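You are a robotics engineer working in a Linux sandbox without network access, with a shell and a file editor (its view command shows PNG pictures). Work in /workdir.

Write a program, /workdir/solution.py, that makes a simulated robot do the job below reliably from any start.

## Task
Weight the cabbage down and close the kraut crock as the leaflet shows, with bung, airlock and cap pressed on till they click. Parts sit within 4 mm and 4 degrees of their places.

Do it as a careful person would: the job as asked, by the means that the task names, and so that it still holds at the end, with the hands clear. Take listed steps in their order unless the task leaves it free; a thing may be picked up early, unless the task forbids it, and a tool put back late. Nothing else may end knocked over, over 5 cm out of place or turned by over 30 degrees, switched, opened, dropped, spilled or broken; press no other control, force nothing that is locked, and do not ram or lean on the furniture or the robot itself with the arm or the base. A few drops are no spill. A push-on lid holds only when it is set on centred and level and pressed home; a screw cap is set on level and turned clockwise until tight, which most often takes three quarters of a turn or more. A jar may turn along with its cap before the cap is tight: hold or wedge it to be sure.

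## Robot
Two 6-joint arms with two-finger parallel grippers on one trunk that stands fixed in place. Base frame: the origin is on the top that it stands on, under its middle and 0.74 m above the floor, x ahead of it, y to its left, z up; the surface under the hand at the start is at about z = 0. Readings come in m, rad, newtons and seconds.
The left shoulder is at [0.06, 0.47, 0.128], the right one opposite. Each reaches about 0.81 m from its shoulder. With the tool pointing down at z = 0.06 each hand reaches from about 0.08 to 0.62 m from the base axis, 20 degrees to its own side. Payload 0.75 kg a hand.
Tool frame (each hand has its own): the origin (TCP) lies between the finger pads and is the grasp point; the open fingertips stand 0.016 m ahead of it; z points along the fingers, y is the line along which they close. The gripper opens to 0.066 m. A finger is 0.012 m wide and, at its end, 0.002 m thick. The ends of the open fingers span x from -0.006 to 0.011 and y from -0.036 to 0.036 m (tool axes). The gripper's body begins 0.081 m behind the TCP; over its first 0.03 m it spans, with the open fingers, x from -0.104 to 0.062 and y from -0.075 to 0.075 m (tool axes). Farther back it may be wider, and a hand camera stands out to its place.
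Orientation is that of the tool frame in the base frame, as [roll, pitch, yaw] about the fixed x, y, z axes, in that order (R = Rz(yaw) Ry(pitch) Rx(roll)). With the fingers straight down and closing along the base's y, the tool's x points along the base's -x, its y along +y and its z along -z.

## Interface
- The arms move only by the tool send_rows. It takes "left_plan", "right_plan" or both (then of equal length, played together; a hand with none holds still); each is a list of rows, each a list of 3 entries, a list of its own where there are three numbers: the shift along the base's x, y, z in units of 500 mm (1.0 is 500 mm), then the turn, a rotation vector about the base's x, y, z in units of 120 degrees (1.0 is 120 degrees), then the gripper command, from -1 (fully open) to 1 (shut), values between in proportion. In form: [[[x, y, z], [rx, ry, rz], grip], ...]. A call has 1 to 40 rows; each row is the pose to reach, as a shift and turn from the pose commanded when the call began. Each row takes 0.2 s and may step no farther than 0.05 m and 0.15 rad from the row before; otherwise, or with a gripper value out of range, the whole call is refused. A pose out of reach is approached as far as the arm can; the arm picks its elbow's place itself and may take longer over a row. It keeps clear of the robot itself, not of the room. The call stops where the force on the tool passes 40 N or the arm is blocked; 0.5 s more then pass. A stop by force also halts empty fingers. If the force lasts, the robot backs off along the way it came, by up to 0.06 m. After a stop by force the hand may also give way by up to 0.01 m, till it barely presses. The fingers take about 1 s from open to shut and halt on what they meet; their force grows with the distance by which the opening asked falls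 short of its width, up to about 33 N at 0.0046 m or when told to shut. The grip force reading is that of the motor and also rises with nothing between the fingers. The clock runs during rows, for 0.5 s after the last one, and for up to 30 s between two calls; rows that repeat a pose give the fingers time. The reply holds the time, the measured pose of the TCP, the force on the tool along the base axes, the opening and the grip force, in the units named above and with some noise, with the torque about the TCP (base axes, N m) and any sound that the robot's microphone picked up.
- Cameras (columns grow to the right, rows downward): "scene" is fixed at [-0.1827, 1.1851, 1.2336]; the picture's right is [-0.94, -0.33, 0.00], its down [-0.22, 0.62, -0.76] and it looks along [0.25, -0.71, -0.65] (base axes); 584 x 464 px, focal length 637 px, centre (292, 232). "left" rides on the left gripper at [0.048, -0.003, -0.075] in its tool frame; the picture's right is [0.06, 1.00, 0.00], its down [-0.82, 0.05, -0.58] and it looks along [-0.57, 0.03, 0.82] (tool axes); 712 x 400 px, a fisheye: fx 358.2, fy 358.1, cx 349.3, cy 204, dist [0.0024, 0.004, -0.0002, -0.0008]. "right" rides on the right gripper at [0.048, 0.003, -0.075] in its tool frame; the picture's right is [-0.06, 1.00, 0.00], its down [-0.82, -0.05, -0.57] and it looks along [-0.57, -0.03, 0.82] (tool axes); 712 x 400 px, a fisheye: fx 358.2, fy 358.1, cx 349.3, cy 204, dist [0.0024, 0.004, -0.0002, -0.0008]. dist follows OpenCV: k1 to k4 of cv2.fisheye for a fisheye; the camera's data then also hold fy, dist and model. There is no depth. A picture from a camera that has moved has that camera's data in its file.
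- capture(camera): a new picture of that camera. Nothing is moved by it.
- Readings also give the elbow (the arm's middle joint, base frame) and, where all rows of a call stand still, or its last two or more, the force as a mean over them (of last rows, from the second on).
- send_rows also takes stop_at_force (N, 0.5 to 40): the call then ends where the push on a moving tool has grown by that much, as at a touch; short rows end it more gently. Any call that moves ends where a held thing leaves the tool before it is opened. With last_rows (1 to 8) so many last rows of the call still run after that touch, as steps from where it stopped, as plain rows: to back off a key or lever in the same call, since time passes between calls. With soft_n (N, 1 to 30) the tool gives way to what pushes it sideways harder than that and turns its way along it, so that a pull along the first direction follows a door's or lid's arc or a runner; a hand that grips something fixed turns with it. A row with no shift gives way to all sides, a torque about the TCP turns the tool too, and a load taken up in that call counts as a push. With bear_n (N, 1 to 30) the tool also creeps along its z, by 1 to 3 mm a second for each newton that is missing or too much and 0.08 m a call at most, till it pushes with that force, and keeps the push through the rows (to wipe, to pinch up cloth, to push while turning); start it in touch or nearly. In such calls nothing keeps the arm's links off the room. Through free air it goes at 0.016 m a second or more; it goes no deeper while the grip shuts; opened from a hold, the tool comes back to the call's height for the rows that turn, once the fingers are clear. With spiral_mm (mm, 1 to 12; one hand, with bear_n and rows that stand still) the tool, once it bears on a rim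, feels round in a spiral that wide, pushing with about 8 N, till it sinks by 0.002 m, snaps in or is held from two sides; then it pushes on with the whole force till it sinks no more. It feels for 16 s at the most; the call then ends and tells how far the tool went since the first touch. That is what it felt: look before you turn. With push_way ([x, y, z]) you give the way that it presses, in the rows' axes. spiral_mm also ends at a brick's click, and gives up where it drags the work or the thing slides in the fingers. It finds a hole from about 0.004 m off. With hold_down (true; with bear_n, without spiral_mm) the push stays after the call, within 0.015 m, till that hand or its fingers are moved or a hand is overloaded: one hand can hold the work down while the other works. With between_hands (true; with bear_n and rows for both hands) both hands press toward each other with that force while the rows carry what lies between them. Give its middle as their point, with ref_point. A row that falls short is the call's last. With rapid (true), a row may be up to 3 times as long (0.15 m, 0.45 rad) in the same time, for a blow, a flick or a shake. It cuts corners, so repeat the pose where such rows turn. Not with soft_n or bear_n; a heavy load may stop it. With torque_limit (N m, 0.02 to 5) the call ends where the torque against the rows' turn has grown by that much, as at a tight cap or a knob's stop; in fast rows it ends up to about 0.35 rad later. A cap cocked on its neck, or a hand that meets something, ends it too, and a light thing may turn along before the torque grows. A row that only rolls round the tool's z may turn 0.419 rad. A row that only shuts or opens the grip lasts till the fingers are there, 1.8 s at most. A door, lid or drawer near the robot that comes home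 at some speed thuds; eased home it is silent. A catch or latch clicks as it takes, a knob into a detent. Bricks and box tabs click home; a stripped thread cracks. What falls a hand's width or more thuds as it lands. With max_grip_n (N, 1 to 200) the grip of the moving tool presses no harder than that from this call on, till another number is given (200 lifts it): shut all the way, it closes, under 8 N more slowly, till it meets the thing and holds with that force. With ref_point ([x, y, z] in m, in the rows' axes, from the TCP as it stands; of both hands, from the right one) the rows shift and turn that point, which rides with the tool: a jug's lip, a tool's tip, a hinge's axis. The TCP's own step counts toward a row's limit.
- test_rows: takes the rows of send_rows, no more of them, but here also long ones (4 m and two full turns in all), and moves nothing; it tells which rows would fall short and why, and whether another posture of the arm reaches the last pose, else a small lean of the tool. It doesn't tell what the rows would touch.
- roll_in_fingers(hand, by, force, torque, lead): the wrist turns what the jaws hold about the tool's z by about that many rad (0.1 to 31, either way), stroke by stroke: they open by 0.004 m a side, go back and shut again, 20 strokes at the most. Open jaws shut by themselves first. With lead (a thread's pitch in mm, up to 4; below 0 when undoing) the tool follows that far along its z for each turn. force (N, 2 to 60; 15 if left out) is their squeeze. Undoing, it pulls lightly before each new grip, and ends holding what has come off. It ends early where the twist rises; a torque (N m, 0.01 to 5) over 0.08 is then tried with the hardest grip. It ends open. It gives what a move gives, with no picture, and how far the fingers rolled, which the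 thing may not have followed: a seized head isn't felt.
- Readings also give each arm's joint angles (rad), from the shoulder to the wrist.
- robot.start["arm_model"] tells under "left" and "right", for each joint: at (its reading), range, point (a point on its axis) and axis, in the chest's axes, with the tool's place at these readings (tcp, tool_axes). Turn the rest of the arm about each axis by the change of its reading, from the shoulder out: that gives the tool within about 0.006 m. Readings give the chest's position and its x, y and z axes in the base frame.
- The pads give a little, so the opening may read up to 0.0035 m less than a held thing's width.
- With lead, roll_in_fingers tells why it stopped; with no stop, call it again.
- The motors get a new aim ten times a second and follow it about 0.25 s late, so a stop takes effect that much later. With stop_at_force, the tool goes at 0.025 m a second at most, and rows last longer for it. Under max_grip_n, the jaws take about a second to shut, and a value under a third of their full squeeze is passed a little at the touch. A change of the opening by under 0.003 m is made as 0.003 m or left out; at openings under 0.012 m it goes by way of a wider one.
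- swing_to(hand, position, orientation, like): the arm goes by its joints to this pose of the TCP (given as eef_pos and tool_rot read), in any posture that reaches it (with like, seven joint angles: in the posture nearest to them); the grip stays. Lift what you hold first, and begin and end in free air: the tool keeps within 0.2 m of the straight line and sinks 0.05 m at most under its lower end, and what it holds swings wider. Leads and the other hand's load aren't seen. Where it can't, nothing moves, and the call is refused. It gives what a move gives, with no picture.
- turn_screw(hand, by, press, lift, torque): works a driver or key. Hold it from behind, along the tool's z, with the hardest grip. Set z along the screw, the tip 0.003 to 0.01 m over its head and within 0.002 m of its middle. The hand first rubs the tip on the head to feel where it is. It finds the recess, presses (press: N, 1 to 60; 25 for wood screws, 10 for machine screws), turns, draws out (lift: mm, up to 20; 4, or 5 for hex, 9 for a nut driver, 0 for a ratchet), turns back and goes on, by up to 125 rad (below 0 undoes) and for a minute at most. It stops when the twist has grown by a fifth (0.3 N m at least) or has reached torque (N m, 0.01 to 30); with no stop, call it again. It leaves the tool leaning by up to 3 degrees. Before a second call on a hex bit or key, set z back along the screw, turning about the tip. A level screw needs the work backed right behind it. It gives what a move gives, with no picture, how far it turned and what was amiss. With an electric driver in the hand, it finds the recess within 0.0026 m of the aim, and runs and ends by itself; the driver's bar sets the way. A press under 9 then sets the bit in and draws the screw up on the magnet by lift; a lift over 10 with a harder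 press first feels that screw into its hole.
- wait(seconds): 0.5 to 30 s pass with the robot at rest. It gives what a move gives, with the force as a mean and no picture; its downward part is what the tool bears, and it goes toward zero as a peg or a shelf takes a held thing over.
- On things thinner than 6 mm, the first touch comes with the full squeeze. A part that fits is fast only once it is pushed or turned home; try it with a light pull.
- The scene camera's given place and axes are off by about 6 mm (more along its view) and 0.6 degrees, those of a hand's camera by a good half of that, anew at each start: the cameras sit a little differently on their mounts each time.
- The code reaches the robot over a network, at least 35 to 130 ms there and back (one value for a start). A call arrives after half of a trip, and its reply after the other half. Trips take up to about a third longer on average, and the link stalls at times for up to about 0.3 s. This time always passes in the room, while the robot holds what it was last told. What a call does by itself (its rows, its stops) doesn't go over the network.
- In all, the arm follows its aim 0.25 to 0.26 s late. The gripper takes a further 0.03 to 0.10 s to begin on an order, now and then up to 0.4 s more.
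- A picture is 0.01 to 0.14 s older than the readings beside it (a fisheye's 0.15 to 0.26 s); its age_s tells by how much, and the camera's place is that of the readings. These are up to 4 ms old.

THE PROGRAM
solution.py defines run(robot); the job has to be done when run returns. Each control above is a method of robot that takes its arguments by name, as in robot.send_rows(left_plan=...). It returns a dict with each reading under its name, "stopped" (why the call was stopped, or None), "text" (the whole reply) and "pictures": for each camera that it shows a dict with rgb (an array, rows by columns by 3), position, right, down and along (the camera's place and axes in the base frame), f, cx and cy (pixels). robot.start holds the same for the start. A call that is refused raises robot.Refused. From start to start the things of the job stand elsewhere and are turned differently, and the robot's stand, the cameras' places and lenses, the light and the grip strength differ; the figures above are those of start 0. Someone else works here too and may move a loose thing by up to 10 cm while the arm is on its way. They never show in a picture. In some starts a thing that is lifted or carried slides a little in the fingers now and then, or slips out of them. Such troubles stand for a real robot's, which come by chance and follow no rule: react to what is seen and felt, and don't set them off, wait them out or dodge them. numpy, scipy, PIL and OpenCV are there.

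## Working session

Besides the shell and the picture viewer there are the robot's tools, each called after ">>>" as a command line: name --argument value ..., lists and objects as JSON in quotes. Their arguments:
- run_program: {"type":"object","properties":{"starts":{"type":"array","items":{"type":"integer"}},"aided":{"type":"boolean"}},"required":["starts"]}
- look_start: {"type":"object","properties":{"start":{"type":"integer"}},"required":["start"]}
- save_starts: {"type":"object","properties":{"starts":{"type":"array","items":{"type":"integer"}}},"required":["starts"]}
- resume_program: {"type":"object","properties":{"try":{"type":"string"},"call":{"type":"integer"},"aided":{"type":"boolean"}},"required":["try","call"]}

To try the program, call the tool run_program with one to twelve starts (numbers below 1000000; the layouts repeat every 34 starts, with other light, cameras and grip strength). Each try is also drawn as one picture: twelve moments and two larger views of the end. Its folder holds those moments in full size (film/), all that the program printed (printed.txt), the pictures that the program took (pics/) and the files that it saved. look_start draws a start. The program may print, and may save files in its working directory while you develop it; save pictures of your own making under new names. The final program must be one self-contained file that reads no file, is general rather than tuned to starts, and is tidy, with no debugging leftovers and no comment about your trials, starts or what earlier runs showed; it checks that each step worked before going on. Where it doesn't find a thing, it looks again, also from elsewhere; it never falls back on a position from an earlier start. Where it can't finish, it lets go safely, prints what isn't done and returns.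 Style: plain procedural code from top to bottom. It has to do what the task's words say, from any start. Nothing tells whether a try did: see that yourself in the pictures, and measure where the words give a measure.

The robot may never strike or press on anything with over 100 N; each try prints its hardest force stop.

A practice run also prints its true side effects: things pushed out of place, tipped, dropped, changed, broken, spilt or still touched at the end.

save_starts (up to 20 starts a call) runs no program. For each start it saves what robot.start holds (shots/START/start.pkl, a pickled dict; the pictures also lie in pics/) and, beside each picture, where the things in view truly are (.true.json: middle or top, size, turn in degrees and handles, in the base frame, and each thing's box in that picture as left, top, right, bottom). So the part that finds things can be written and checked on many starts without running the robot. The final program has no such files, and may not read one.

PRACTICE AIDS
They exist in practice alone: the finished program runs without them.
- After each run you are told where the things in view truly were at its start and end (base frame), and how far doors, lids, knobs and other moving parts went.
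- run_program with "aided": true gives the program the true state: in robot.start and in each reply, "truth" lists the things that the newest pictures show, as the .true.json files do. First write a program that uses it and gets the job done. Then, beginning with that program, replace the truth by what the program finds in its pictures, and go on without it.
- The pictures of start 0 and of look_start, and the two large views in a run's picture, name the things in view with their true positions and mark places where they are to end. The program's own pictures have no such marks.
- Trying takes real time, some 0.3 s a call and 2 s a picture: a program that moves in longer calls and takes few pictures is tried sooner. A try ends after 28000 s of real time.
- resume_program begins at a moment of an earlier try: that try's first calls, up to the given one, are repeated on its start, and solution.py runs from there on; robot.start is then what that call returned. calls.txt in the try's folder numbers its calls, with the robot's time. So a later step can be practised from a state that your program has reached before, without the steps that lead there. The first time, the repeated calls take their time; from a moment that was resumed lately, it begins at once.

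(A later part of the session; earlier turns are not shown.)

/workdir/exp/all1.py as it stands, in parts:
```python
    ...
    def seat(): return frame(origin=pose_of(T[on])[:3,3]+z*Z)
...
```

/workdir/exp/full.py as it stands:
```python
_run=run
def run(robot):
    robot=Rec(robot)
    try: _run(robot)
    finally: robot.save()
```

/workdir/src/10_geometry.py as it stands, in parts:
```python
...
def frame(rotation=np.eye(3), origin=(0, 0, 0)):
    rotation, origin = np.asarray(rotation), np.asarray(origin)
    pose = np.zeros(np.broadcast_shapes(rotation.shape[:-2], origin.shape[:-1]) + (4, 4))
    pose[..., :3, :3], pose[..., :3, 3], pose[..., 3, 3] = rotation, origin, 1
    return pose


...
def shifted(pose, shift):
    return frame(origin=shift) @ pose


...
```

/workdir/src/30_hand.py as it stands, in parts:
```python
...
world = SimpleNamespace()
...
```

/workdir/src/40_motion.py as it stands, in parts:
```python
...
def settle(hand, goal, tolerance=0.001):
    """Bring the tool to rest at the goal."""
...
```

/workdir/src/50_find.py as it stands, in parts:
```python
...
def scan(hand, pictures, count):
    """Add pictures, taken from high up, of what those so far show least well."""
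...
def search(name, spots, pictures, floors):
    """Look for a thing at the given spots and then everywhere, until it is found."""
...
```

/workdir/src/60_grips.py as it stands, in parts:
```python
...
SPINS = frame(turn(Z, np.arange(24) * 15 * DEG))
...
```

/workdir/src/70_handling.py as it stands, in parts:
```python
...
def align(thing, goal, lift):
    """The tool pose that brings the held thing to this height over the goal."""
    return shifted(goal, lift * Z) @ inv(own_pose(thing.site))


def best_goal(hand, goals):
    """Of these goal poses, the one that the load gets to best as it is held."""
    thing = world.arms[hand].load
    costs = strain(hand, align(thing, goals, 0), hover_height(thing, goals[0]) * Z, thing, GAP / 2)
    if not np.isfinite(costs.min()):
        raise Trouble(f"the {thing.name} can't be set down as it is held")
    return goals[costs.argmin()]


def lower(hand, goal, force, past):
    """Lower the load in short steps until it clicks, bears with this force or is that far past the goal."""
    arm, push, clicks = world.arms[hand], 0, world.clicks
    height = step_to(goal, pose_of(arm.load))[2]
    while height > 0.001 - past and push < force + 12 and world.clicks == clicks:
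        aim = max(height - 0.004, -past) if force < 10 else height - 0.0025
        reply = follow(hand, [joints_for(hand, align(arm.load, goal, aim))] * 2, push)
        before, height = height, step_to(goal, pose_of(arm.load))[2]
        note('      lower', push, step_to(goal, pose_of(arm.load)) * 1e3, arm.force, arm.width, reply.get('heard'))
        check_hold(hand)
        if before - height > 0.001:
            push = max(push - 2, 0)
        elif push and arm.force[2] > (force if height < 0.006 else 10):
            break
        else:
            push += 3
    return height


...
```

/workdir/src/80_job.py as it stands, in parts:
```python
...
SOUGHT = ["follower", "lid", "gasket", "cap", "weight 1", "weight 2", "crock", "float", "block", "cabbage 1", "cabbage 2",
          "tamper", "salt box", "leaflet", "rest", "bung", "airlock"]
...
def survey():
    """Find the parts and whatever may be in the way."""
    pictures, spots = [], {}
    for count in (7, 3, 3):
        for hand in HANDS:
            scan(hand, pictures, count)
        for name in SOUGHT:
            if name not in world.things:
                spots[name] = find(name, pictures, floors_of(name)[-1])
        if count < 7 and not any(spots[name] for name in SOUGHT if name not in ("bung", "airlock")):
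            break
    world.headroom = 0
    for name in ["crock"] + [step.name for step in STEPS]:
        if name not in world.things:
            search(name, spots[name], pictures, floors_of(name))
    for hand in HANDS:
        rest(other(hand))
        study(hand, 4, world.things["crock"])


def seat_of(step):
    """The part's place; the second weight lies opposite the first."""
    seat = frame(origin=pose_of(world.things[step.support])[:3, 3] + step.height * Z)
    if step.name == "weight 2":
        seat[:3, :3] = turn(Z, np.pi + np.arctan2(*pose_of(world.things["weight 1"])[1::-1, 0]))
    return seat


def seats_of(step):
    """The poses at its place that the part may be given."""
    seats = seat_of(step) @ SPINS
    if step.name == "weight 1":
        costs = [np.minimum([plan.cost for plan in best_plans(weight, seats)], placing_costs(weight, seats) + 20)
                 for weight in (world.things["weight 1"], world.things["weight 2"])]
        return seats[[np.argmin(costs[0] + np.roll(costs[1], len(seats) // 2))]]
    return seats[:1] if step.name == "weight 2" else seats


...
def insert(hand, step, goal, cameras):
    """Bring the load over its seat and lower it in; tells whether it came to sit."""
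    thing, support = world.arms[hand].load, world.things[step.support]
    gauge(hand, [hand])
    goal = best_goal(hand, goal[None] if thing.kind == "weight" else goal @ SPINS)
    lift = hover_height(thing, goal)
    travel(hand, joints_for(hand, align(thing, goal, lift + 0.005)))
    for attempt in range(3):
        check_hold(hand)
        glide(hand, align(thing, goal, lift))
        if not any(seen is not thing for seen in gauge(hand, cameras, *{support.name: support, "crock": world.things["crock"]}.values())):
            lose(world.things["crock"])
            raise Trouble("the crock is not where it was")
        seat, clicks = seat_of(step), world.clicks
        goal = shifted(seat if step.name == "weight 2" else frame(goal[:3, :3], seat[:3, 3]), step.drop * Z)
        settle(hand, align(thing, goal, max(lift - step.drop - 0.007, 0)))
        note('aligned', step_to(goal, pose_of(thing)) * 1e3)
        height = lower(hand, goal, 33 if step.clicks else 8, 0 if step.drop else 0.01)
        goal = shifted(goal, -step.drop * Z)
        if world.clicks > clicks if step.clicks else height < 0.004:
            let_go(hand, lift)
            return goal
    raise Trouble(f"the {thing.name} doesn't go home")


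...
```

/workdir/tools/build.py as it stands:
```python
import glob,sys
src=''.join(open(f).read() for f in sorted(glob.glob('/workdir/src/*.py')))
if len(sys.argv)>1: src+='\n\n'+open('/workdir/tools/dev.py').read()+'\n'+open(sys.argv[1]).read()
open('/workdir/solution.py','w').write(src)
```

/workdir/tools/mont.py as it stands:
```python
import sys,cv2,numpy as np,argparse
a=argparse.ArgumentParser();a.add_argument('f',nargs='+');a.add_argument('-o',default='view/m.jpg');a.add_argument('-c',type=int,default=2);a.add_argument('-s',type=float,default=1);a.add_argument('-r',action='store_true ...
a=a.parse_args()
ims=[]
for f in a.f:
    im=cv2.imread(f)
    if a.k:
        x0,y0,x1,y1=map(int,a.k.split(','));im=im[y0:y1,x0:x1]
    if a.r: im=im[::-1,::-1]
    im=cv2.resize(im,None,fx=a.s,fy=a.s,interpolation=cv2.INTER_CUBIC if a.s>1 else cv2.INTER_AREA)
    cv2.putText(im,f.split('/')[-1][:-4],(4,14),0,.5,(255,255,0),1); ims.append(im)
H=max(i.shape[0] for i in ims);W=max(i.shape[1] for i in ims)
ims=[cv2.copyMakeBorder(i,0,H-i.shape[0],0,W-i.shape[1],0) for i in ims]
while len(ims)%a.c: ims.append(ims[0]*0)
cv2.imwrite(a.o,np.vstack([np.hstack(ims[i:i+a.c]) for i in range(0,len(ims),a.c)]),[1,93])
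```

```bash
cd /workdir
grep -v " lower " runs/018_start103/printed.txt | cut -c1-210 | head -60
```

```text
[37 41s]   find follower 0 [(np.float64(2.89), [0.75, 0.74, 0.73, 0.71], [213.0, 167.0])]
[37 43s]   find lid 0 [(np.float64(3.35), [0.74, 0.74, 0.81, 0.65, 0.68], [250.0, -214.0])]
[37 44s]   find gasket 0.016 [(np.float64(3.44), [0.7, 0.67, 0.66, 0.7, 0.69], [422.0, 111.0])]
[37 45s]   find cap 0 [(np.float64(4.3), [0.83, 0.79, 0.81, 0.79, 0.79], [379.0, -269.0])]
[37 48s]   find weight 1 0 [(np.float64(3.29), [0.67, 0.74, 0.62, 0.68, 0.73], [505.0, 333.0]), (np.float64(2.29), [0.54, 0.52, 0.43, 0.78, 0.51], [186.0, 310.0])]
[37 52s]   find weight 2 0 [(np.float64(2.29), [0.55, 0.51, 0.42, 0.78, 0.53], [185.0, 311.0]), (np.float64(0.16), [0.2, 0.2, 0.2, 0.2, 0.2], [438.0, 127.0])]
[37 53s]   find crock 0 [(np.float64(2.42), [0.61, 0.67, 0.56, 0.53, 0.7], [230.0, 1.0])]
[37 56s]   find float 0 [(np.float64(3.8), [0.74, 0.71, 0.84, 0.85, 0.83], [204.0, -415.0]), (np.float64(0.52), [0.34, 0.2, 0.2, 0.2, 0.2], [412.0, -131.0])]
[37 58s]   find block 0 [(np.float64(3.77), [0.86, 0.74, 0.76, 0.73, 0.65], [405.0, -162.0])]
[37 60s]   find cabbage 1 0 [(np.float64(1.75), [0.47, 0.44, 0.34, 0.51, 0.58], [295.0, 564.0]), (np.float64(0.56), [0.38, 0.2, 0.2, 0.2], [489.0, 549.0])]
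[37 61s]   find cabbage 2 0 [(np.float64(0.57), [0.38, 0.2, 0.2, 0.2], [489.0, 549.0])]
[37 63s]   find tamper 0 [(np.float64(2.37), [0.63, 0.55, 0.55, 0.56, 0.56], [484.0, -519.0]), (np.float64(0.43), [0.2, 0.2, 0.2, 0.2, 0.2], [404.0, 146.0])]
[37 65s]   find salt box 0 [(np.float64(2.31), [0.59, 0.69, 0.35, 0.57, 0.73], [302.0, -550.0])]
[37 70s]   find leaflet 0 [(np.float64(4.24), [0.81, 0.89, 0.94, 0.96, 0.98], [631.0, 13.0]), (np.float64(1.11), [0.2, 0.2, 0.2, 0.65, 0.2], [450.0, -9.0])]
[37 72s]   find rest 0 [(np.float64(2.19), [0.5, 0.53, 0.53, 0.52, 0.57], [425.0, 113.0])]
[37 74s]   find bung 0 [(np.float64(2.56), [0.68, 0.7, 0.74], [252.0, -326.0])]
[37 76s]   find airlock 0 [(np.float64(2.47), [0.5, 0.45, 0.52, 0.51, 0.47], [349.0, -456.0]), (np.float64(1.78), [0.35, 0.34, 0.35, 0.37, 0.34], [383.0, -358.0])]
[83 178s] == follower 2.2364 None
[84 180s]    left lean 7.5636 7.5 [-1.   0.1  2.2 -0.2  0.8 -1.9] [-1.2  0.5  1.3 -0.1  1.3 -2.2]
[91 191s] gripped follower 0.0147 33.7 [-0.2 -0.1 -1.1  1.2  3.9  1.8]
[93 193s]     gauge ['left'] [np.float64(0.54), np.float64(0.49)] [ 0.6 -0.  -1.7  4.2  7.4  1.6] ['follower']
   TRUTH follower [0.213, 0.17, 0.048] [0.026, 0.07] tilt 0 yaw -76.0 | est [209.1 172.4  27.2] tilt 0.5
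[97 200s]     gauge ['right', 'left'] [np.float64(0.64), np.float64(0.59)] [-0.   0.  -0.3  1.3 -2.2 -0.3] ['crock', 'follower']
   TRUTH follower [0.233, -0.001, 0.154] [0.132, 0.176] tilt 0 yaw -75.0 | est [230.6   0.9 133.5] tilt 0.3
[98 202s] aligned [ 0.1 -0.1 54.8 -2.  -5.4  0.6]
[131 230s] seated? follower 2 [-0.1 -0.6 -0.3] 0.0576
   TRUTH follower [0.232, -0.002, 0.092] [0.07, 0.113] tilt 0 yaw -75.0 | est [229.6   0.8  69.8] tilt 0.1
[131 231s] == weight 1 2.9464 None
[131 231s]    left lean 1.2381 0.0001 [-0.3  0.6  1.4  0.   1.2 -2.1] [-1.2  0.4  1.4  0.   1.4  2.2]
[137 239s] gripped weight 1 0.0126 32.9 [ 0.3  0.  -0.5 -1.6  3.   0.6]
[139 241s]     gauge ['left'] [np.float64(0.47), np.float64(0.42)] [  0.3   0.3  -0.9 -14.1  -1.9 -15.5] ['weight 1']
   TRUTH weight 1 [0.535, 0.338, 0.036] [0.018, 0.053] tilt 1 yaw -77.0 | est [501.3 334.   20.3] tilt 1.1
weight 1: the left arm was stopped: stopped in row 4 (left hand): the held thing left the tool; the commanded pose is now the measured one
[154 278s]   find weight 1 0 [(np.float64(2.09), [0.63, 0.59, 0.54], [503.0, 337.0])]
[154 279s] == weight 1 2.9251 None
[154 280s]    left lean 0.9182 0.0001 [-0.3  0.6  1.4  0.   1.2 -2.1] [-1.2  0.4  1.4 -0.   1.4  2.2]
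[162 295s] gripped weight 1 0.0126 33.1 [ 0.  -0.3  0.5  0.4 -2.8  1.2]
[164 297s]     gauge ['left'] [np.float64(0.51), np.float64(0.46)] [  0.1   0.6  -1.4 -25.8  11.7 -11. ] ['weight 1']
   TRUTH weight 1 [0.533, 0.34, 0.035] [0.018, 0.053] tilt 1 yaw -77.0 | est [499.  337.2  20.4] tilt 2.3
[169 313s]     gauge ['right', 'left'] [np.float64(0.52), np.float64(0.47)] [  0.7  -0.3   2.    9.4 -16.7   1.7] ['follower', 'crock', 'weight 1']
   TRUTH weight 1 [0.24, 0.027, 0.145] [0.127, 0.163] tilt 2 yaw -16.0 | est [229.5  -0.  129.2] tilt 1.1
[173 316s] aligned [-0.5  0.2 45.4  4.1 -0.   1.7]
[205 345s] seated? weight 1 2 [-1.2  0.4 -0. ] 1.6626
   TRUTH weight 1 [0.239, 0.027, 0.094] [0.077, 0.11] tilt 0 yaw -16.0 | est [228.7   1.1  76.9] tilt 1.7
[205 345s] == weight 2 3.0317 None
[206 349s]    left lean 6.9041 7.5 [-0.7 -0.2  2.5 -0.1  1.  -0.4] [-1.3  0.6  1.1  0.1  1.4  2.1]
[214 361s] gripped weight 2 0.0126 33.3 [ 0.2 -0.7  0.6 -1.9 -6.2 -1.2]
[216 363s]     gauge ['left'] [np.float64(0.61), np.float64(0.47)] [ 0.5  0.  -0.4  2.5 20.3 -0.4] ['weight 2']
   TRUTH weight 2 [0.195, 0.339, 0.044] [0.028, 0.061] tilt 0 yaw -14.0 | est [182.8 312.   28.2] tilt 0.9
[221 375s]     gauge ['right', 'left'] [np.float64(0.4), np.float64(0.44)] [  0.1   0.8   7.9 -33.6   7.4   3.9] ['crock', 'weight 2']
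   TRUTH weight 2 [0.225, -0.03, 0.14] [0.123, 0.157] tilt 1 yaw 163.0 | est [231.9   0.1 122.8] tilt 1.7
[224 377s] aligned [ 0.2  0.  46.9 -0.   2.5  2.9]
[244 395s] seated? weight 2 2 [ 1.  -2.6 -0.4] 0.2842
   TRUTH weight 2 [0.239, 0.027, 0.094] [0.077, 0.11] tilt 0 yaw -16.0 | est [230.9  -1.5  76.6] tilt 0.3
[244 397s] == gasket inf None
gasket: no way to grip the gasket is free
[247 406s] == gasket inf None
gasket: no way to grip the gasket is free
[247 407s] == gasket inf None
gasket: no way to grip the gasket is free
```

```bash
cd /workdir; cat > tools/ed.py <<'E'
P='/workdir/src/'
def sub(p,a,b,n=1):
    p=p if p.startswith('/') else P+p;s=open(p).read();assert a in s,(p,a);open(p,'w').write(s.replace(a,b,n))
def between(p,a,b,new):
    p=p if p.startswith('/') else P+p;s=open(p).read();i=s.index(a);j=s.index(b,i) if b else len(s);open(p,'w').write(s[:i]+new+s[j:])
E
python - <<'E'
exec(open('/workdir/tools/ed.py').read())
sub('80_job.py','''    """The poses at its place that the part may be given."""
    seats = seat_of(step) @ SPINS''','''    """The poses in which the part may be let go."""
    seats = shifted(seat_of(step), step.drop * Z) @ SPINS''')
sub('80_job.py','''        seat, clicks = seat_of(step), world.clicks
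        goal = shifted(seat if step.name == "weight 2" else frame(goal[:3, :3], seat[:3, 3]), step.drop * Z)
        settle(hand, align(thing, goal, max(lift - step.drop - 0.007, 0)))''','''        seat, clicks = shifted(seat_of(step), step.drop * Z), world.clicks
        goal = seat if step.name == "weight 2" else frame(goal[:3, :3], seat[:3, 3])
        settle(hand, align(thing, goal, lift - 0.007))''')
sub('80_job.py','''        goal = shifted(goal, -step.drop * Z)
''','')
sub('80_job.py','''            return goal
''','''            return shifted(goal, -step.drop * Z)
''')
sub('80_job.py','''        if count < 7 and not any(spots[name] for name in SOUGHT if name not in ("bung", "airlock")):''','''        if not any(spots.values()):''')
sub('70_handling.py','* 2, push)','* 2, push or None)')
E
python tools/build.py exp/full.py
cat > tools/rep.py <<'E'
import sys,glob,re,pickle
# compact report of runs: python tools/rep.py 019 [start]
for d in sorted(glob.glob(f'/workdir/runs/{sys.argv[1]}_start{sys.argv[2] if len(sys.argv)>2 else "*"}'),key=lambda d:int(d.split('start')[1])):
    s=int(d.split('start')[1]);L=open(d+'/printed.txt').read().split('\n');o=[];tm=''
    for l in L:
        m=re.match(r'\[(\d+) (\d+)s\] (.*)',l)
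        if m:
            tm=m.group(2);x=m.group(3)
            if x.startswith('=='):
                w=x.split();o.append('| '+''.join(w[1:-2])[:3]+w[-3][-1]*(w[-3] in'12')+f':{float(w[-2]):.0f}'+('R' if w[-1]!='None' else ''))
            if x.startswith('seated?'):
                v=[float(a) for a in re.search(r'\[(.*)\]',x).group(1).split()];o.append(f'({(v[0]**2+v[1]**2)**.5:.1f},{v[2]:.1f},{float(x.split()[-1]):.1f}°)')
        elif l and not l.startswith('   '): o.append(f'<<{l[:130]}>>'.replace('the commanded pose is now the measured one','').replace('was stopped: stopped in ',''))
    print(f'{s}(L{s%34},{tm}s)',' '.join(o))
E
```

```text
(no output)
```

>>> run_program --starts '[104,106,108,111]' --aided true

```text
start 104: the simulator could not run this start; take another

start 106: the program ran to its end; ended at 620 s after 292 calls; force stops 0; side effects: none; picture: runs/019_start106/film.png
truly, at the start (base frame, m): kraut crock middle [0.214, -0.062, 0.066], turned 170.0 degrees; wooden follower middle [0.157, 0.129, 0.022], turned -60.0 degrees; half weight middle [0.305, 0.342, 0.017], turned -127.0 degrees; half weight middle [0.541, 0.329, 0.017], turned -8.0 degrees; rubber gasket middle [0.436, 0.107, 0.018], turned -85.0 degrees; crock lid middle [0.161, -0.308, 0.019], turned 176.0 degrees; red float middle [0.489, -0.306, 0.017], turned 132.0 degrees; rubber bung middle [0.425, -0.019, 0.014], turned -132.0 degrees; airlock middle [0.463, -0.205, 0.018], turned 83.0 degrees; airlock cap middle [0.291, -0.282, 0.007], turned -2.0 degrees; drying block middle [0.405, -0.165, 0.015], turned -90.0 degrees; leaflet middle [0.627, -0.107, 0.133], turned -90.0 degrees; ring rest middle [0.436, 0.107, 0.008], turned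 -85.0 degrees; kraut tamper middle [0.48, -0.52, 0.127], turned -90.0 degrees; pickling salt box middle [0.3, -0.55, 0.055], turned -98.0 degrees
truly, at the end (base frame, m): kraut crock middle [0.214, -0.062, 0.066], turned 170.0 degrees; rubber gasket middle [0.214, -0.063, 0.124], turned -144.0 degrees; crock lid middle [0.215, -0.062, 0.138], turned 91.0 degrees; red float middle [0.489, -0.306, 0.017], turned 132.0 degrees; rubber bung middle [0.215, -0.062, 0.156], turned -103.0 degrees; airlock middle [0.463, -0.205, 0.018], turned 83.0 degrees; airlock cap middle [0.291, -0.282, 0.007], turned -2.0 degrees; cabbage middle [0.3, 0.565, 0.068], turned -70.0 degrees; pickling salt box middle [0.3, -0.55, 0.055], turned -98.0 degrees; kraut tamper middle [0.48, -0.52, 0.127], turned -90.0 degrees; cabbage middle [0.5, 0.545, 0.068], turned 50.0 degrees
59)] [-0.8  0.1 -0.3 -1.7 -8.3  0.7] ['lid', 'crock', 'bung']
   TRUTH bung [0.215, -0.06, 0.183] [0.169, 0.197] tilt 0 yaw -103.0 | est [218.5 -58.8 169.2] tilt 0.7
[267 508s] aligned [-0.4 -0.  19.2 -1.2  1.5 -2.7]
[268 509s]       lower 0 [ 0.   1.1 17.9  3.7  0.1 -4. ] [1.2 0.9 5. ] 0.0297 None
[269 510s]       lower 0 [-0.2  0.2 14.9  0.8  1.  -3.5] [0.  0.8 2.5] 0.0297 None
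[270 511s]       lower 0 [-0.3 -0.5 12.4 -1.1  1.6 -3.1] [0.8 3.5 4.1] 0.0297 None
[271 513s]       lower 0 [-0.2 -0.   9.7  0.8  1.  -2.3] [1.2 3.  4.1] 0.0297 None
[272 515s]       lower 0 [-0.2  0.4  6.9  3.6  0.1 -1.4] [1.7 4.5 3.7] 0.0297 None
[273 517s]       lower 0 [ 0.1  0.6  5.5  5.  -2.3 -1.1] [0.5 1.9 4.8] 0.0297 None
[274 520s]       lower 0 [ 0.2  0.7  2.9  5.  -2.3 -0.5] [1.9 4.4 5.9] 0.0297 None
[275 523s]       lower 0 [ 0.1  0.2  1.   0.3 -1.3  9.4] [-0.6  0.4  3.3] 0.0297 None
[276 526s]       lower 0 [ 0.3  0.8  0.9  4.5 -2.4  4.8] [ 2.7  7.3 11. ] 0.0297 None
[277 528s]       lower 3 [ 0.6  1.5  1.   8.6 -3.5  2.1] [ 3.1  6.4 13.3] 0.0297 None
[278 531s]       lower 6 [ 0.6  1.   1.   6.6 -2.9  2. ] [-0.2  2.7  9.6] 0.0297 None
[279 534s]       lower 9 [ 0.6  0.5  0.8  6.6 -2.9  2.1] [ 3.1  6.4 15.5] 0.0297 None
[280 537s]       lower 12 [ 0.5  0.2  0.8  4.  -4.2  3.7] [-1.5 -2.4 11.3] 0.0297 None
[281 539s]       lower 15 [ 0.5  0.2  0.7  4.  -4.2  3.8] [ 0.8  1.7 16.7] 0.0297 None
[282 542s]       lower 18 [ 0.6  0.2  0.6  7.6 -6.3  4.1] [-1.1 -3.  15.4] 0.0297 None
[283 544s]       lower 21 [ 0.6  0.2  0.6  7.6 -6.3  4.1] [-0.8 -3.3 14.7] 0.0297 None
[284 547s]       lower 24 [ 0.5  0.4 -0.1  6.1 -4.8  2.1] [-1.5 -2.6 15. ] 0.0297 snap
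[290 556s] seated? bung 2 [ 0.1 -0.1 -0.2] 0.0489
   TRUTH bung [0.215, -0.062, 0.156] [0.142, 0.17] tilt 0 yaw -103.0 | est [218.2 -61.3 142.2] tilt 0.0
[290 556s] == airlock inf None
airlock: no way to grip the airlock is free
[292 565s] == airlock inf None
airlock: no way to grip the airlock is free
[292 565s] == airlock inf None
airlock: no way to grip the airlock is free
[292 566s] == airlock inf None
airlock: no way to grip the airlock is free
[292 566s] == airlock inf None
airlock: no way to grip the airlock is free
[292 567s] == airlock inf None
airlock: no way to grip the airlock is free
[292 567s] == airlock inf None
airlock: no way to grip the airlock is free
[292 568s] == airlock inf None
airlock: no way to grip the airlock is free
Stopped: the airlock could not be put in its place. Not done: airlock, float, cap.

start 108: the simulator could not run this start; take another

start 111: the simulator could not run this start; take another
```

```bash
cd /workdir; ls -d runs/019*; for d in runs/019*; do echo $d; ls $d; tail -n 3 $d/printed.txt | cut -c1-200; done; free -m; df -h /workdir /tmp; du -sh runs; cat /sys/fs/cgroup/memory.max /sys/fs/cgroup/memory.peak /sys/fs/cgroup/memory.events 2>/dev/null; nproc
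```

```text
runs/019_start104
runs/019_start106
runs/019_start108
runs/019_start111
runs/019_start104
pics
printed.txt
solution.py
[477 1011s]   find float 0 [(np.float64(0.44), [0.46], [535.0, 22.0]), (np.float64(0.35), [0.35], [-39.0, -138.0])]
[510 1090s]   find float 0 [(np.float64(0.75), [0.45, 0.48], [414.0, -375.0]), (np.float64(0.57), [0.5], [81.0, 709.0])]
[550 1186s]   find float 0 [(np.float64(0.84), [0.42, 0.44, 0.2, 0.51], [70.0, 765.0]), (np.float64(0.81), [0.49, 0.48], [309.0, 626.0])]
runs/019_start106
calls.txt
film
film.png
pics
printed.txt
rec.pkl
solution.py
[292 568s] == airlock inf None
airlock: no way to grip the airlock is free
Stopped: the airlock could not be put in its place. Not done: airlock, float, cap.
runs/019_start108
pics
printed.txt
solution.py
[548 1183s]   find float 0 [(np.float64(0.31), [0.36, 0.2], [711.0, 187.0]), (np.float64(0.26), [0.2, 0.52, 0.2, 0.2, 0.2], [55.0, 757.0])]
float: the float is nowhere to be seen
[558 1366s]   find float 0 [(np.float64(0.66), [0.2, 0.72], [441.0, 121.0]), (np.float64(0.37), [0.37], [537.0, -36.0])]
runs/019_start111
pics
printed.txt
solution.py
[490 1047s]   find float 0 [(np.float64(0.65), [0.44, 0.42], [-39.0, -236.0]), (np.float64(0.21), [0.2], [534.0, -110.0])]
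[524 1131s]   find float 0 [(np.float64(0.52), [0.5], [267.0, 707.0]), (np.float64(0.38), [0.34], [395.0, 709.0])]
[561 5726s]   find float 0 [(np.float64(0.45), [0.2, 0.46], [499.0, 777.0]), (np.float64(0.44), [0.39, 0.2], [328.0, 625.0])]
               total        used        free      shared  buff/cache   available
Mem:            3984         243        3836          13          57        3741
Swap:              0           0           0
Filesystem      Size  Used Avail Use% Mounted on
/dev/vda        252G  3.2G   78G   4% /
/dev/vda        252G  3.2G   78G   4% /
1.8G	runs
2
```

```bash
cd /workdir; python tools/rep.py 019; for s in 104 108 111; do echo == $s; sed -n '/== float/,$p' runs/019_start$s/printed.txt | cut -c1-170 | head -22; done
```

```text
104(L2,1186s) | fol:2 (0.2,-0.6,0.1°) | wei1:3 <<weight 1: the weight 1 is not where it was>> | wei1:3 (0.8,0.3,2.2°) | wei2:3 (0.9,-0.3,1.3°) | gas:3 (0.2,-0.2,0.1°) | lid:2 (0.5,0.3,0.7°) | bun:4 (0.3,0.3,0.2°) | air:5 (0.0,0.3,0.1°) | flo:37R | flo:14 <<float: the left arm finds no free way>> | flo:6 (0.0,-0.0,0.0°)
106(L4,568s) | fol:2 (1.1,-0.7,0.1°) | wei1:3 (0.4,-0.3,0.1°) | wei2:3 (1.6,-0.2,0.2°) | gas:3 (1.0,0.3,0.1°) | lid:2 (0.9,0.3,0.5°) | bun:4 (0.1,-0.2,0.0°) | air:inf <<airlock: no way to grip the airlock is free>> | air:inf <<airlock: no way to grip the airlock is free>> | air:inf <<airlock: no way to grip the airlock is free>> | air:inf <<airlock: no way to grip the airlock is free>> | air:inf <<airlock: no way to grip the airlock is free>> | air:inf <<airlock: no way to grip the airlock is free>> | air:inf <<airlock: no way to grip the airlock is free>> | air:inf <<airlock: no way to grip the airlock is free>> <<Stopped: the airlock could not be put in its place. Not done: airlock, float, cap.>>
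108(L6,1366s) | fol:2 <<follower: the left arm row 8 (left hand): the held thing left the tool; the commanded pose is now the meas>> | fol:2 (0.8,-0.5,0.1°) | wei1:3 (0.4,-1.3,0.8°) | wei2:2 (0.1,-0.4,1.8°) | gas:3 (0.7,-0.2,0.2°) | lid:2 (1.1,0.6,0.5°) | bun:3 (0.2,0.1,0.0°) | air:6 (0.3,-0.0,0.1°) | flo:inf <<float: no way to grip the float is free>> | flo:infR | flo:7 (0.1,-0.1,0.0°) <<float: the float is nowhere to be seen>>
111(L9,5726s) | fol:2 (0.2,-0.6,0.1°) | wei1:3 (0.9,0.1,0.8°) | wei2:3 (0.5,-0.3,1.1°) | gas:3 (0.3,0.0,0.1°) | lid:2 (0.2,0.4,0.4°) | bun:3 (0.5,-0.0,0.2°) | air:4 (0.1,0.1,0.3°) | flo:5 (0.0,-0.1,0.0°) <<float: the float is nowhere to be seen>>
== 104
[356 750s] == float 36.9017 3.7487
[356 750s]    right lean 30.3087 30.0 [ 0.6  0.4  1.8 -0.6  1.   1.8] [ 1.4  0.2  2.1 -0.7  0.6  1.5]
[363 767s] gripped float 0.0207 33.1 [-0.1 -0.6  0.7 -2.3 -0.5 -4.1]
[366 780s]     gauge ['right'] [np.float64(0.82), np.float64(0.77)] [ 0.1  0.  -0.4 -2.5 14.1  2.3] ['float']
   TRUTH float [0.189, -0.083, 0.048] [0.031, 0.064] tilt 0 yaw -152.0 | est [190.4 -82.9  31.7] tilt 0.7
[368 783s]       lower 0 [ 0.3  0.2  5.4  0.2  0.4 -3. ] [-0.3  1.5  4.1] 0.0207 None
[369 784s]       lower 0 [-0.2 -0.5  2.   5.1 -3.5  2.8] [0.4 1.6 4.2] 0.0207 None
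[370 785s]       lower 0 [-0.4  0.3  0.1  5.  -3.3  7.1] [-3.1 -7.1  8.6] 0.0207 None
[371 787s]       lower 0 [ 0.6  2.1  0.1  9.6 -6.1  9.7] [-2.1 -5.9 10.9] 0.0207 None
[372 788s]       lower 3 [ 0.7  2.3  0.1  9.7 -6.   4.7] [-1.3 -6.6 11.9] 0.0207 None
[380 803s] == float 14.3408 None
[382 811s]    left lean 7.4701 7.5 [-1.4  0.8  0.9  0.1  1.4  1.7] [-1.2  0.5  0.8  0.   1.7  2.8]
[390 833s] gripped float 0.0207 32.7 [-0.2 -0.5  0.3 -4.5 -1.4  1.2]
[392 836s]     gauge ['left'] [np.float64(0.68), np.float64(0.65)] [ 0.2  0.   0.3 -1.6  4.3 -0.7] ['float']
   TRUTH float [0.189, -0.079, 0.038] [0.021, 0.054] tilt 1 yaw -152.0 | est [190.5 -78.5  20.9] tilt 1.0
float: the left arm finds no free way
[395 844s]     gauge ['left'] [np.float64(0.72), np.float64(0.65)] [-0.   0.   0.1 -0.2 -0.4  0.1] ['float']
   TRUTH float [0.189, -0.078, 0.048] [0.032, 0.065] tilt 1 yaw -152.0 | est [190.5 -77.2  31.4] tilt 1.1
[398 855s]     gauge ['left'] [np.float64(0.72), np.float64(0.68)] [-0.  -0.   0.1  1.3  3.3  0.7] ['float']
   TRUTH float [0.27, 0.351, 0.048] [0.031, 0.064] tilt 1 yaw -32.0 | est [269.1 351.6  31.4] tilt 0.1
[400 857s]       lower 0 [ 1.1 -1.2  5.9 -2.  -1.   0.4] [ 0.9 -1.3  4.1] 0.0207 None
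[401 858s]       lower 0 [ 0.6  0.2  2.1 -2.  -1.1  1.5] [ 1.5 -1.2  5. ] 0.0207 None
== 108
[355 730s] == float inf None
float: no way to grip the float is free
[357 743s] == float inf 3.3837
[357 743s]    right lean 22.501 22.5 [ 0.9 -0.2  2.5 -0.1  1.2 -0.1] [ 1.4  0.4  1.8 -0.2  1.4 -0.4]
[363 753s] gripped float 0.021 28.4 [-0.8 -0.  -0.2 -3.8  0.8 -3.8]
[366 760s]     gauge ['right'] [np.float64(0.67), np.float64(0.67)] [ 0.2 -0.3 -0.2  4.8  8.  -3.5] ['float']
   TRUTH float [0.155, -0.135, 0.047] [0.03, 0.063] tilt 0 yaw 46.0 | est [ 153.2 -136.    30. ] tilt 0.5
[368 763s]       lower 0 [-1.4  0.7  5.6  2.5 -2.8  5.2] [-0.1  1.5  4.2] 0.021 None
[369 764s]       lower 0 [-0.   0.5  1.5  3.6  1.5 -2.9] [-0.1  0.5  3.4] 0.021 None
[370 765s]       lower 0 [ 0.   0.1 -0.3  4.8  1.  -0.4] [-1.2  2.5 10. ] 0.021 None
[371 766s]       lower 0 [-0.1  0.4 -0.5  5.5 -1.9 -1.3] [-2.  -4.  12.9] 0.021 None
[372 767s]       lower 3 [-0.1  0.4 -0.5  5.5 -1.9 -1.3] [-1.9 -5.6 17.3] 0.021 None
[380 782s] == float 6.7678 None
[380 782s]    left lean 7.7245 7.5 [-1.4  1.   0.6  0.   1.4  2.8] [-1.1  0.4  1.  -0.1  1.7 -2.4]
[389 798s] gripped float 0.0205 28.1 [ 0.1 -0.5  0.9  7.4  3.4  2. ]
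[391 801s]     gauge ['left'] [np.float64(0.73), np.float64(0.7)] [ 0.3  0.1  0.5 -3.3  7.2 -0.6] ['float']
   TRUTH float [0.157, -0.134, 0.047] [0.03, 0.063] tilt 0 yaw 46.0 | est [ 155.6 -134.8   29.7] tilt 0.4
[395 813s]     gauge ['right', 'left'] [np.float64(0.67), np.float64(0.64)] [-0.  -0.1  0.1  2.7 -0.7  1.1] ['airlock', 'crock', 'float']
   TRUTH float [0.277, 0.043, 0.256] [0.24, 0.273] tilt 1 yaw 76.0 | est [277.4  39.8 239.5] tilt 0.8
[398 817s] aligned [ 0.2 -0.5 27.6 -5.3 -3.4  2.6]
[399 818s]       lower 0 [-1.4 -0.4 22.7 -1.1  2.1 -3.6] [  7.4 -17.8   7.9] 0.0205 None
[400 819s]       lower 0 [-0.6  0.2 20.3  2.2  0.1 -2.8] [  6.2 -15.8   7.5] 0.0205 None
== 111
[322 641s] == float 4.6342 None
[323 646s]    right lean 7.398 7.5 [0.4 0.2 1.9 0.1 1.1 0.9] [1.2 0.4 0.9 0.1 1.7 2.5]
[331 661s] gripped float 0.0207 28.2 [ 0.1  0.5 -0.4  2.2 -0.1  2.4]
[333 663s]     gauge ['right'] [np.float64(0.79), np.float64(0.75)] [-0.3 -0.1  0.1  1.7  9.4 -0.2] ['float']
   TRUTH float [0.377, -0.294, 0.043] [0.026, 0.06] tilt 0 yaw -164.0 | est [ 378.2 -290.6   26.4] tilt 1.0
[337 674s]     gauge ['left', 'right'] [np.float64(0.75), np.float64(0.72)] [ 0.1  0.1  0.8 -1.9  6.6 -0.6] ['airlock', 'crock', 'float']
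   TRUTH float [0.234, -0.005, 0.256] [0.239, 0.272] tilt 0 yaw 146.0 | est [234.3  -2.2 239.3] tilt 0.1
[339 676s] aligned [ 0.5  0.9 26.7  0.3 -0.9  0.9]
[340 677s]       lower 0 [-0.4  0.1 22.6  1.1  0.6 -1.7] [ 7.6 19.   7.6] 0.0207 None
[341 678s]       lower 0 [ 0.3 -0.2 18.2 -1.3  2.1 -2. ] [ 8.1 21.  10. ] 0.0207 None
[342 679s]       lower 0 [ 0.5  0.2 13.8 -1.3  2.3 -3.5] [ 8.6 20.9 10.2] 0.0207 None
[343 680s]       lower 0 [-0.1 -0.2  9.9 -0.6  0.5 -0.3] [4.9 9.8 2.2] 0.0207 None
[344 681s]       lower 0 [-0.4  0.6  5.8 -4.4 -0.5  0.4] [ 9.4 19.7  8.7] 0.0207 None
[345 682s]       lower 0 [-0.4  0.6  2.   3.8 -3.1 -0.1] [ 6.4 17.1  6. ] 0.0207 None
[346 683s]       lower 0 [ 0.4 -0.5  0.7  0.9  0.1  1.3] [ 6.1 15.6  8.5] 0.0207 None
[371 739s] seated? float 0 [ 0.   0.  -0.1] 0.0001
   TRUTH float [0.234, -0.008, 0.207] [0.19, 0.223] tilt 0 yaw 147.0 | est [233.7  -3.7 189.8] tilt 0.0
[379 760s]   find float 0 [(np.float64(0.72), [0.51, 0.49], [375.0, 171.0]), (np.float64(0.61), [0.46, 0.39], [506.0, 231.0])]
[418 858s]   find float 0 [(np.float64(0.6), [0.4, 0.35, 0.34, 0.34, 0.2], [529.0, -268.0]), (np.float64(0.54), [0.34, 0.43], [397.0, 709.0])]
[450 941s]   find float 0 [(np.float64(0.71), [0.2, 0.2, 0.2, 0.2, 0.95], [368.0, 530.0]), (np.float64(0.27), [0.2, 0.2, 0.34], [342.0, 631.0])]
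[483 1026s]   find float 0 [(np.float64(0.15), [0.2, 0.2, 0.2, 0.2, 0.42], [323.0, 647.0]), (np.float64(0.11), [0.2, 0.37, 0.2, 0.2, 0.2], [506.0, -285.0])]
float: the float is nowhere to be seen
```

```bash
cd /workdir; for s in 104 108 111; do grep -n "seated? float" runs/019_start$s/printed.txt | cut -c1-60; done; ls runs/019_start111/pics | tr '\n' ' ' | sed 's/[0-9]*_[a-z]*.json//g' | cut -c1-3000 | tr -s ' ' | tr ' ' '\n' | awk -F_ '$1>330 && $1<375' | tr '\n' ' '
```

```text
242:[467 985s] seated? float 0 [-0. -0. -0.] 0.0001
217:[426 871s] seated? float 0 [-0.1  0.  -0.1] 0.0001
202:[371 739s] seated? float 0 [ 0.   0.  -0.1] 0.0001
334_right.png 335_left.png 362_right.png 363_left.png 369_right.png 
```

```bash
cd /workdir; for s in 104 108 111; do ls runs/019_start$s/pics/*.png | xargs -n1 basename | tr '\n' ' ' | cut -c1-1500; echo; done | awk '{print NF; for(i=NF-45;i<=NF;i++) printf "%s ",$i; print ""}' | sed 's/.png//g'
```

```text
112
327_left 354_right 355_left 359_right 365_right 370_left 371_right 398_left 399_right 403_right 410_right 421_right 425_right 431_left 438_left 441_left 444_left 455_left 459_left 463_left 474_left 478_right 479_left 496_right 497_left 502_left 507_left 512_right 516_right 521_left 525_left 527_left 528_left 531_left 533_left 535_left 537_right 539_right 541_right 544_right 547_right 549_right 553_right 556_right 560_right 562_right 
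0awk: cmd. line:1: (FILENAME=- FNR=2) fatal: attempt to access field -45
```

```bash
cd /workdir; ls runs/019_start108/pics | grep png | awk -F_ '$1>395 && $1<440' | tr '\n' ' '; python tools/mont.py runs/019_start111/pics/{362_right,363_left,369_right}.png runs/019_start104/pics/{459_left,463_left,455_left}.png -c 3 -s 1 -k 156,0,556,400 -r -o view/m.jpg
```

```text
399_right.png 400_left.png 404_right.png 412_right.png 423_right.png 426_right.png 431_left.png 438_left.png 
```

View /workdir/view/m.jpg

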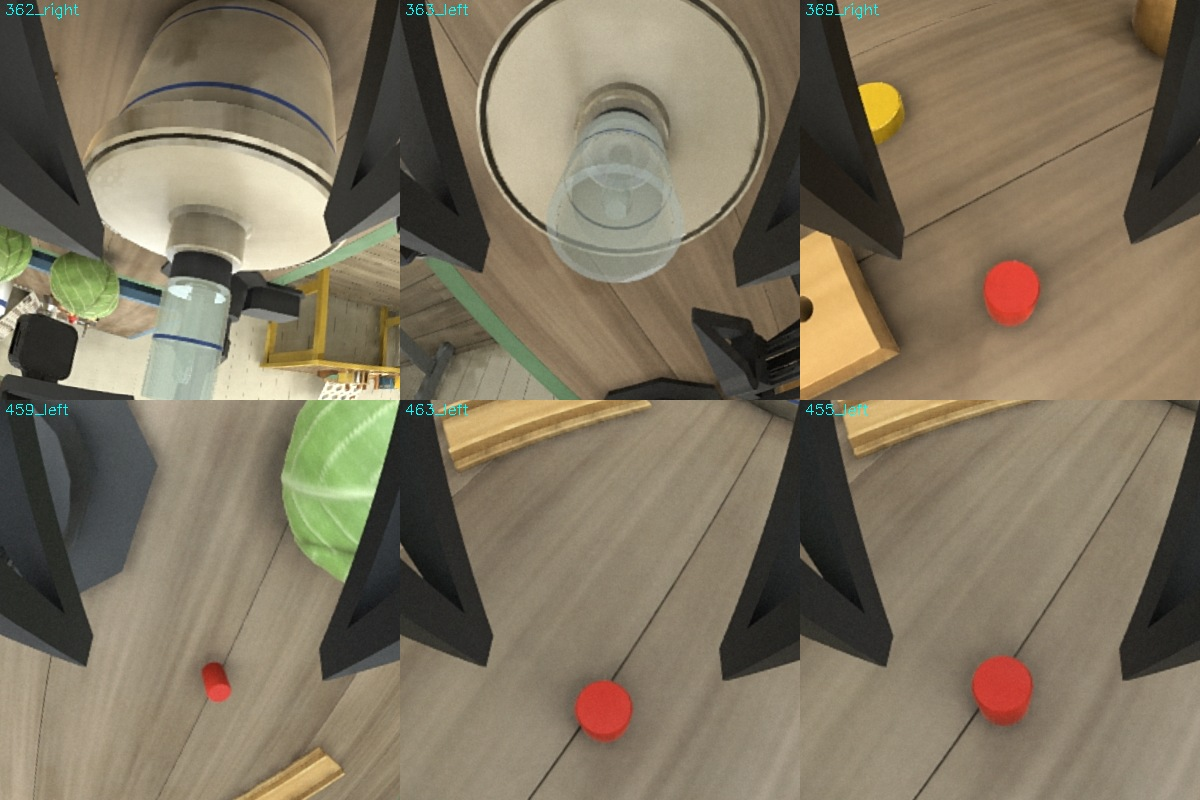

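```bash
cd /workdir; ls runs/019_start111/pics | grep png | awk -F_ '$1>372 && $1<440' | tr '\n' ' '; python tools/mont.py $(ls runs/019_start111/pics/*.png | awk -F'[/_]' '$5>385 && $5<430' | head -5) $(ls runs/019_start108/pics/*.png | awk -F'[/_]' '$5>445 && $5<500' | head -5) -c 5 -s 0.7 -k 156,0,556,400 -r -o view/m.jpg
```

```text
375_right.png 378_left.png 379_right.png 394_left.png 395_right.png 401_right.png 406_right.png 411_left.png 416_left.png 420_right.png 422_right.png 424_right.png 427_left.png 429_left.png 431_left.png 433_left.png 435_right.png 437_right.png 439_right.png 
```

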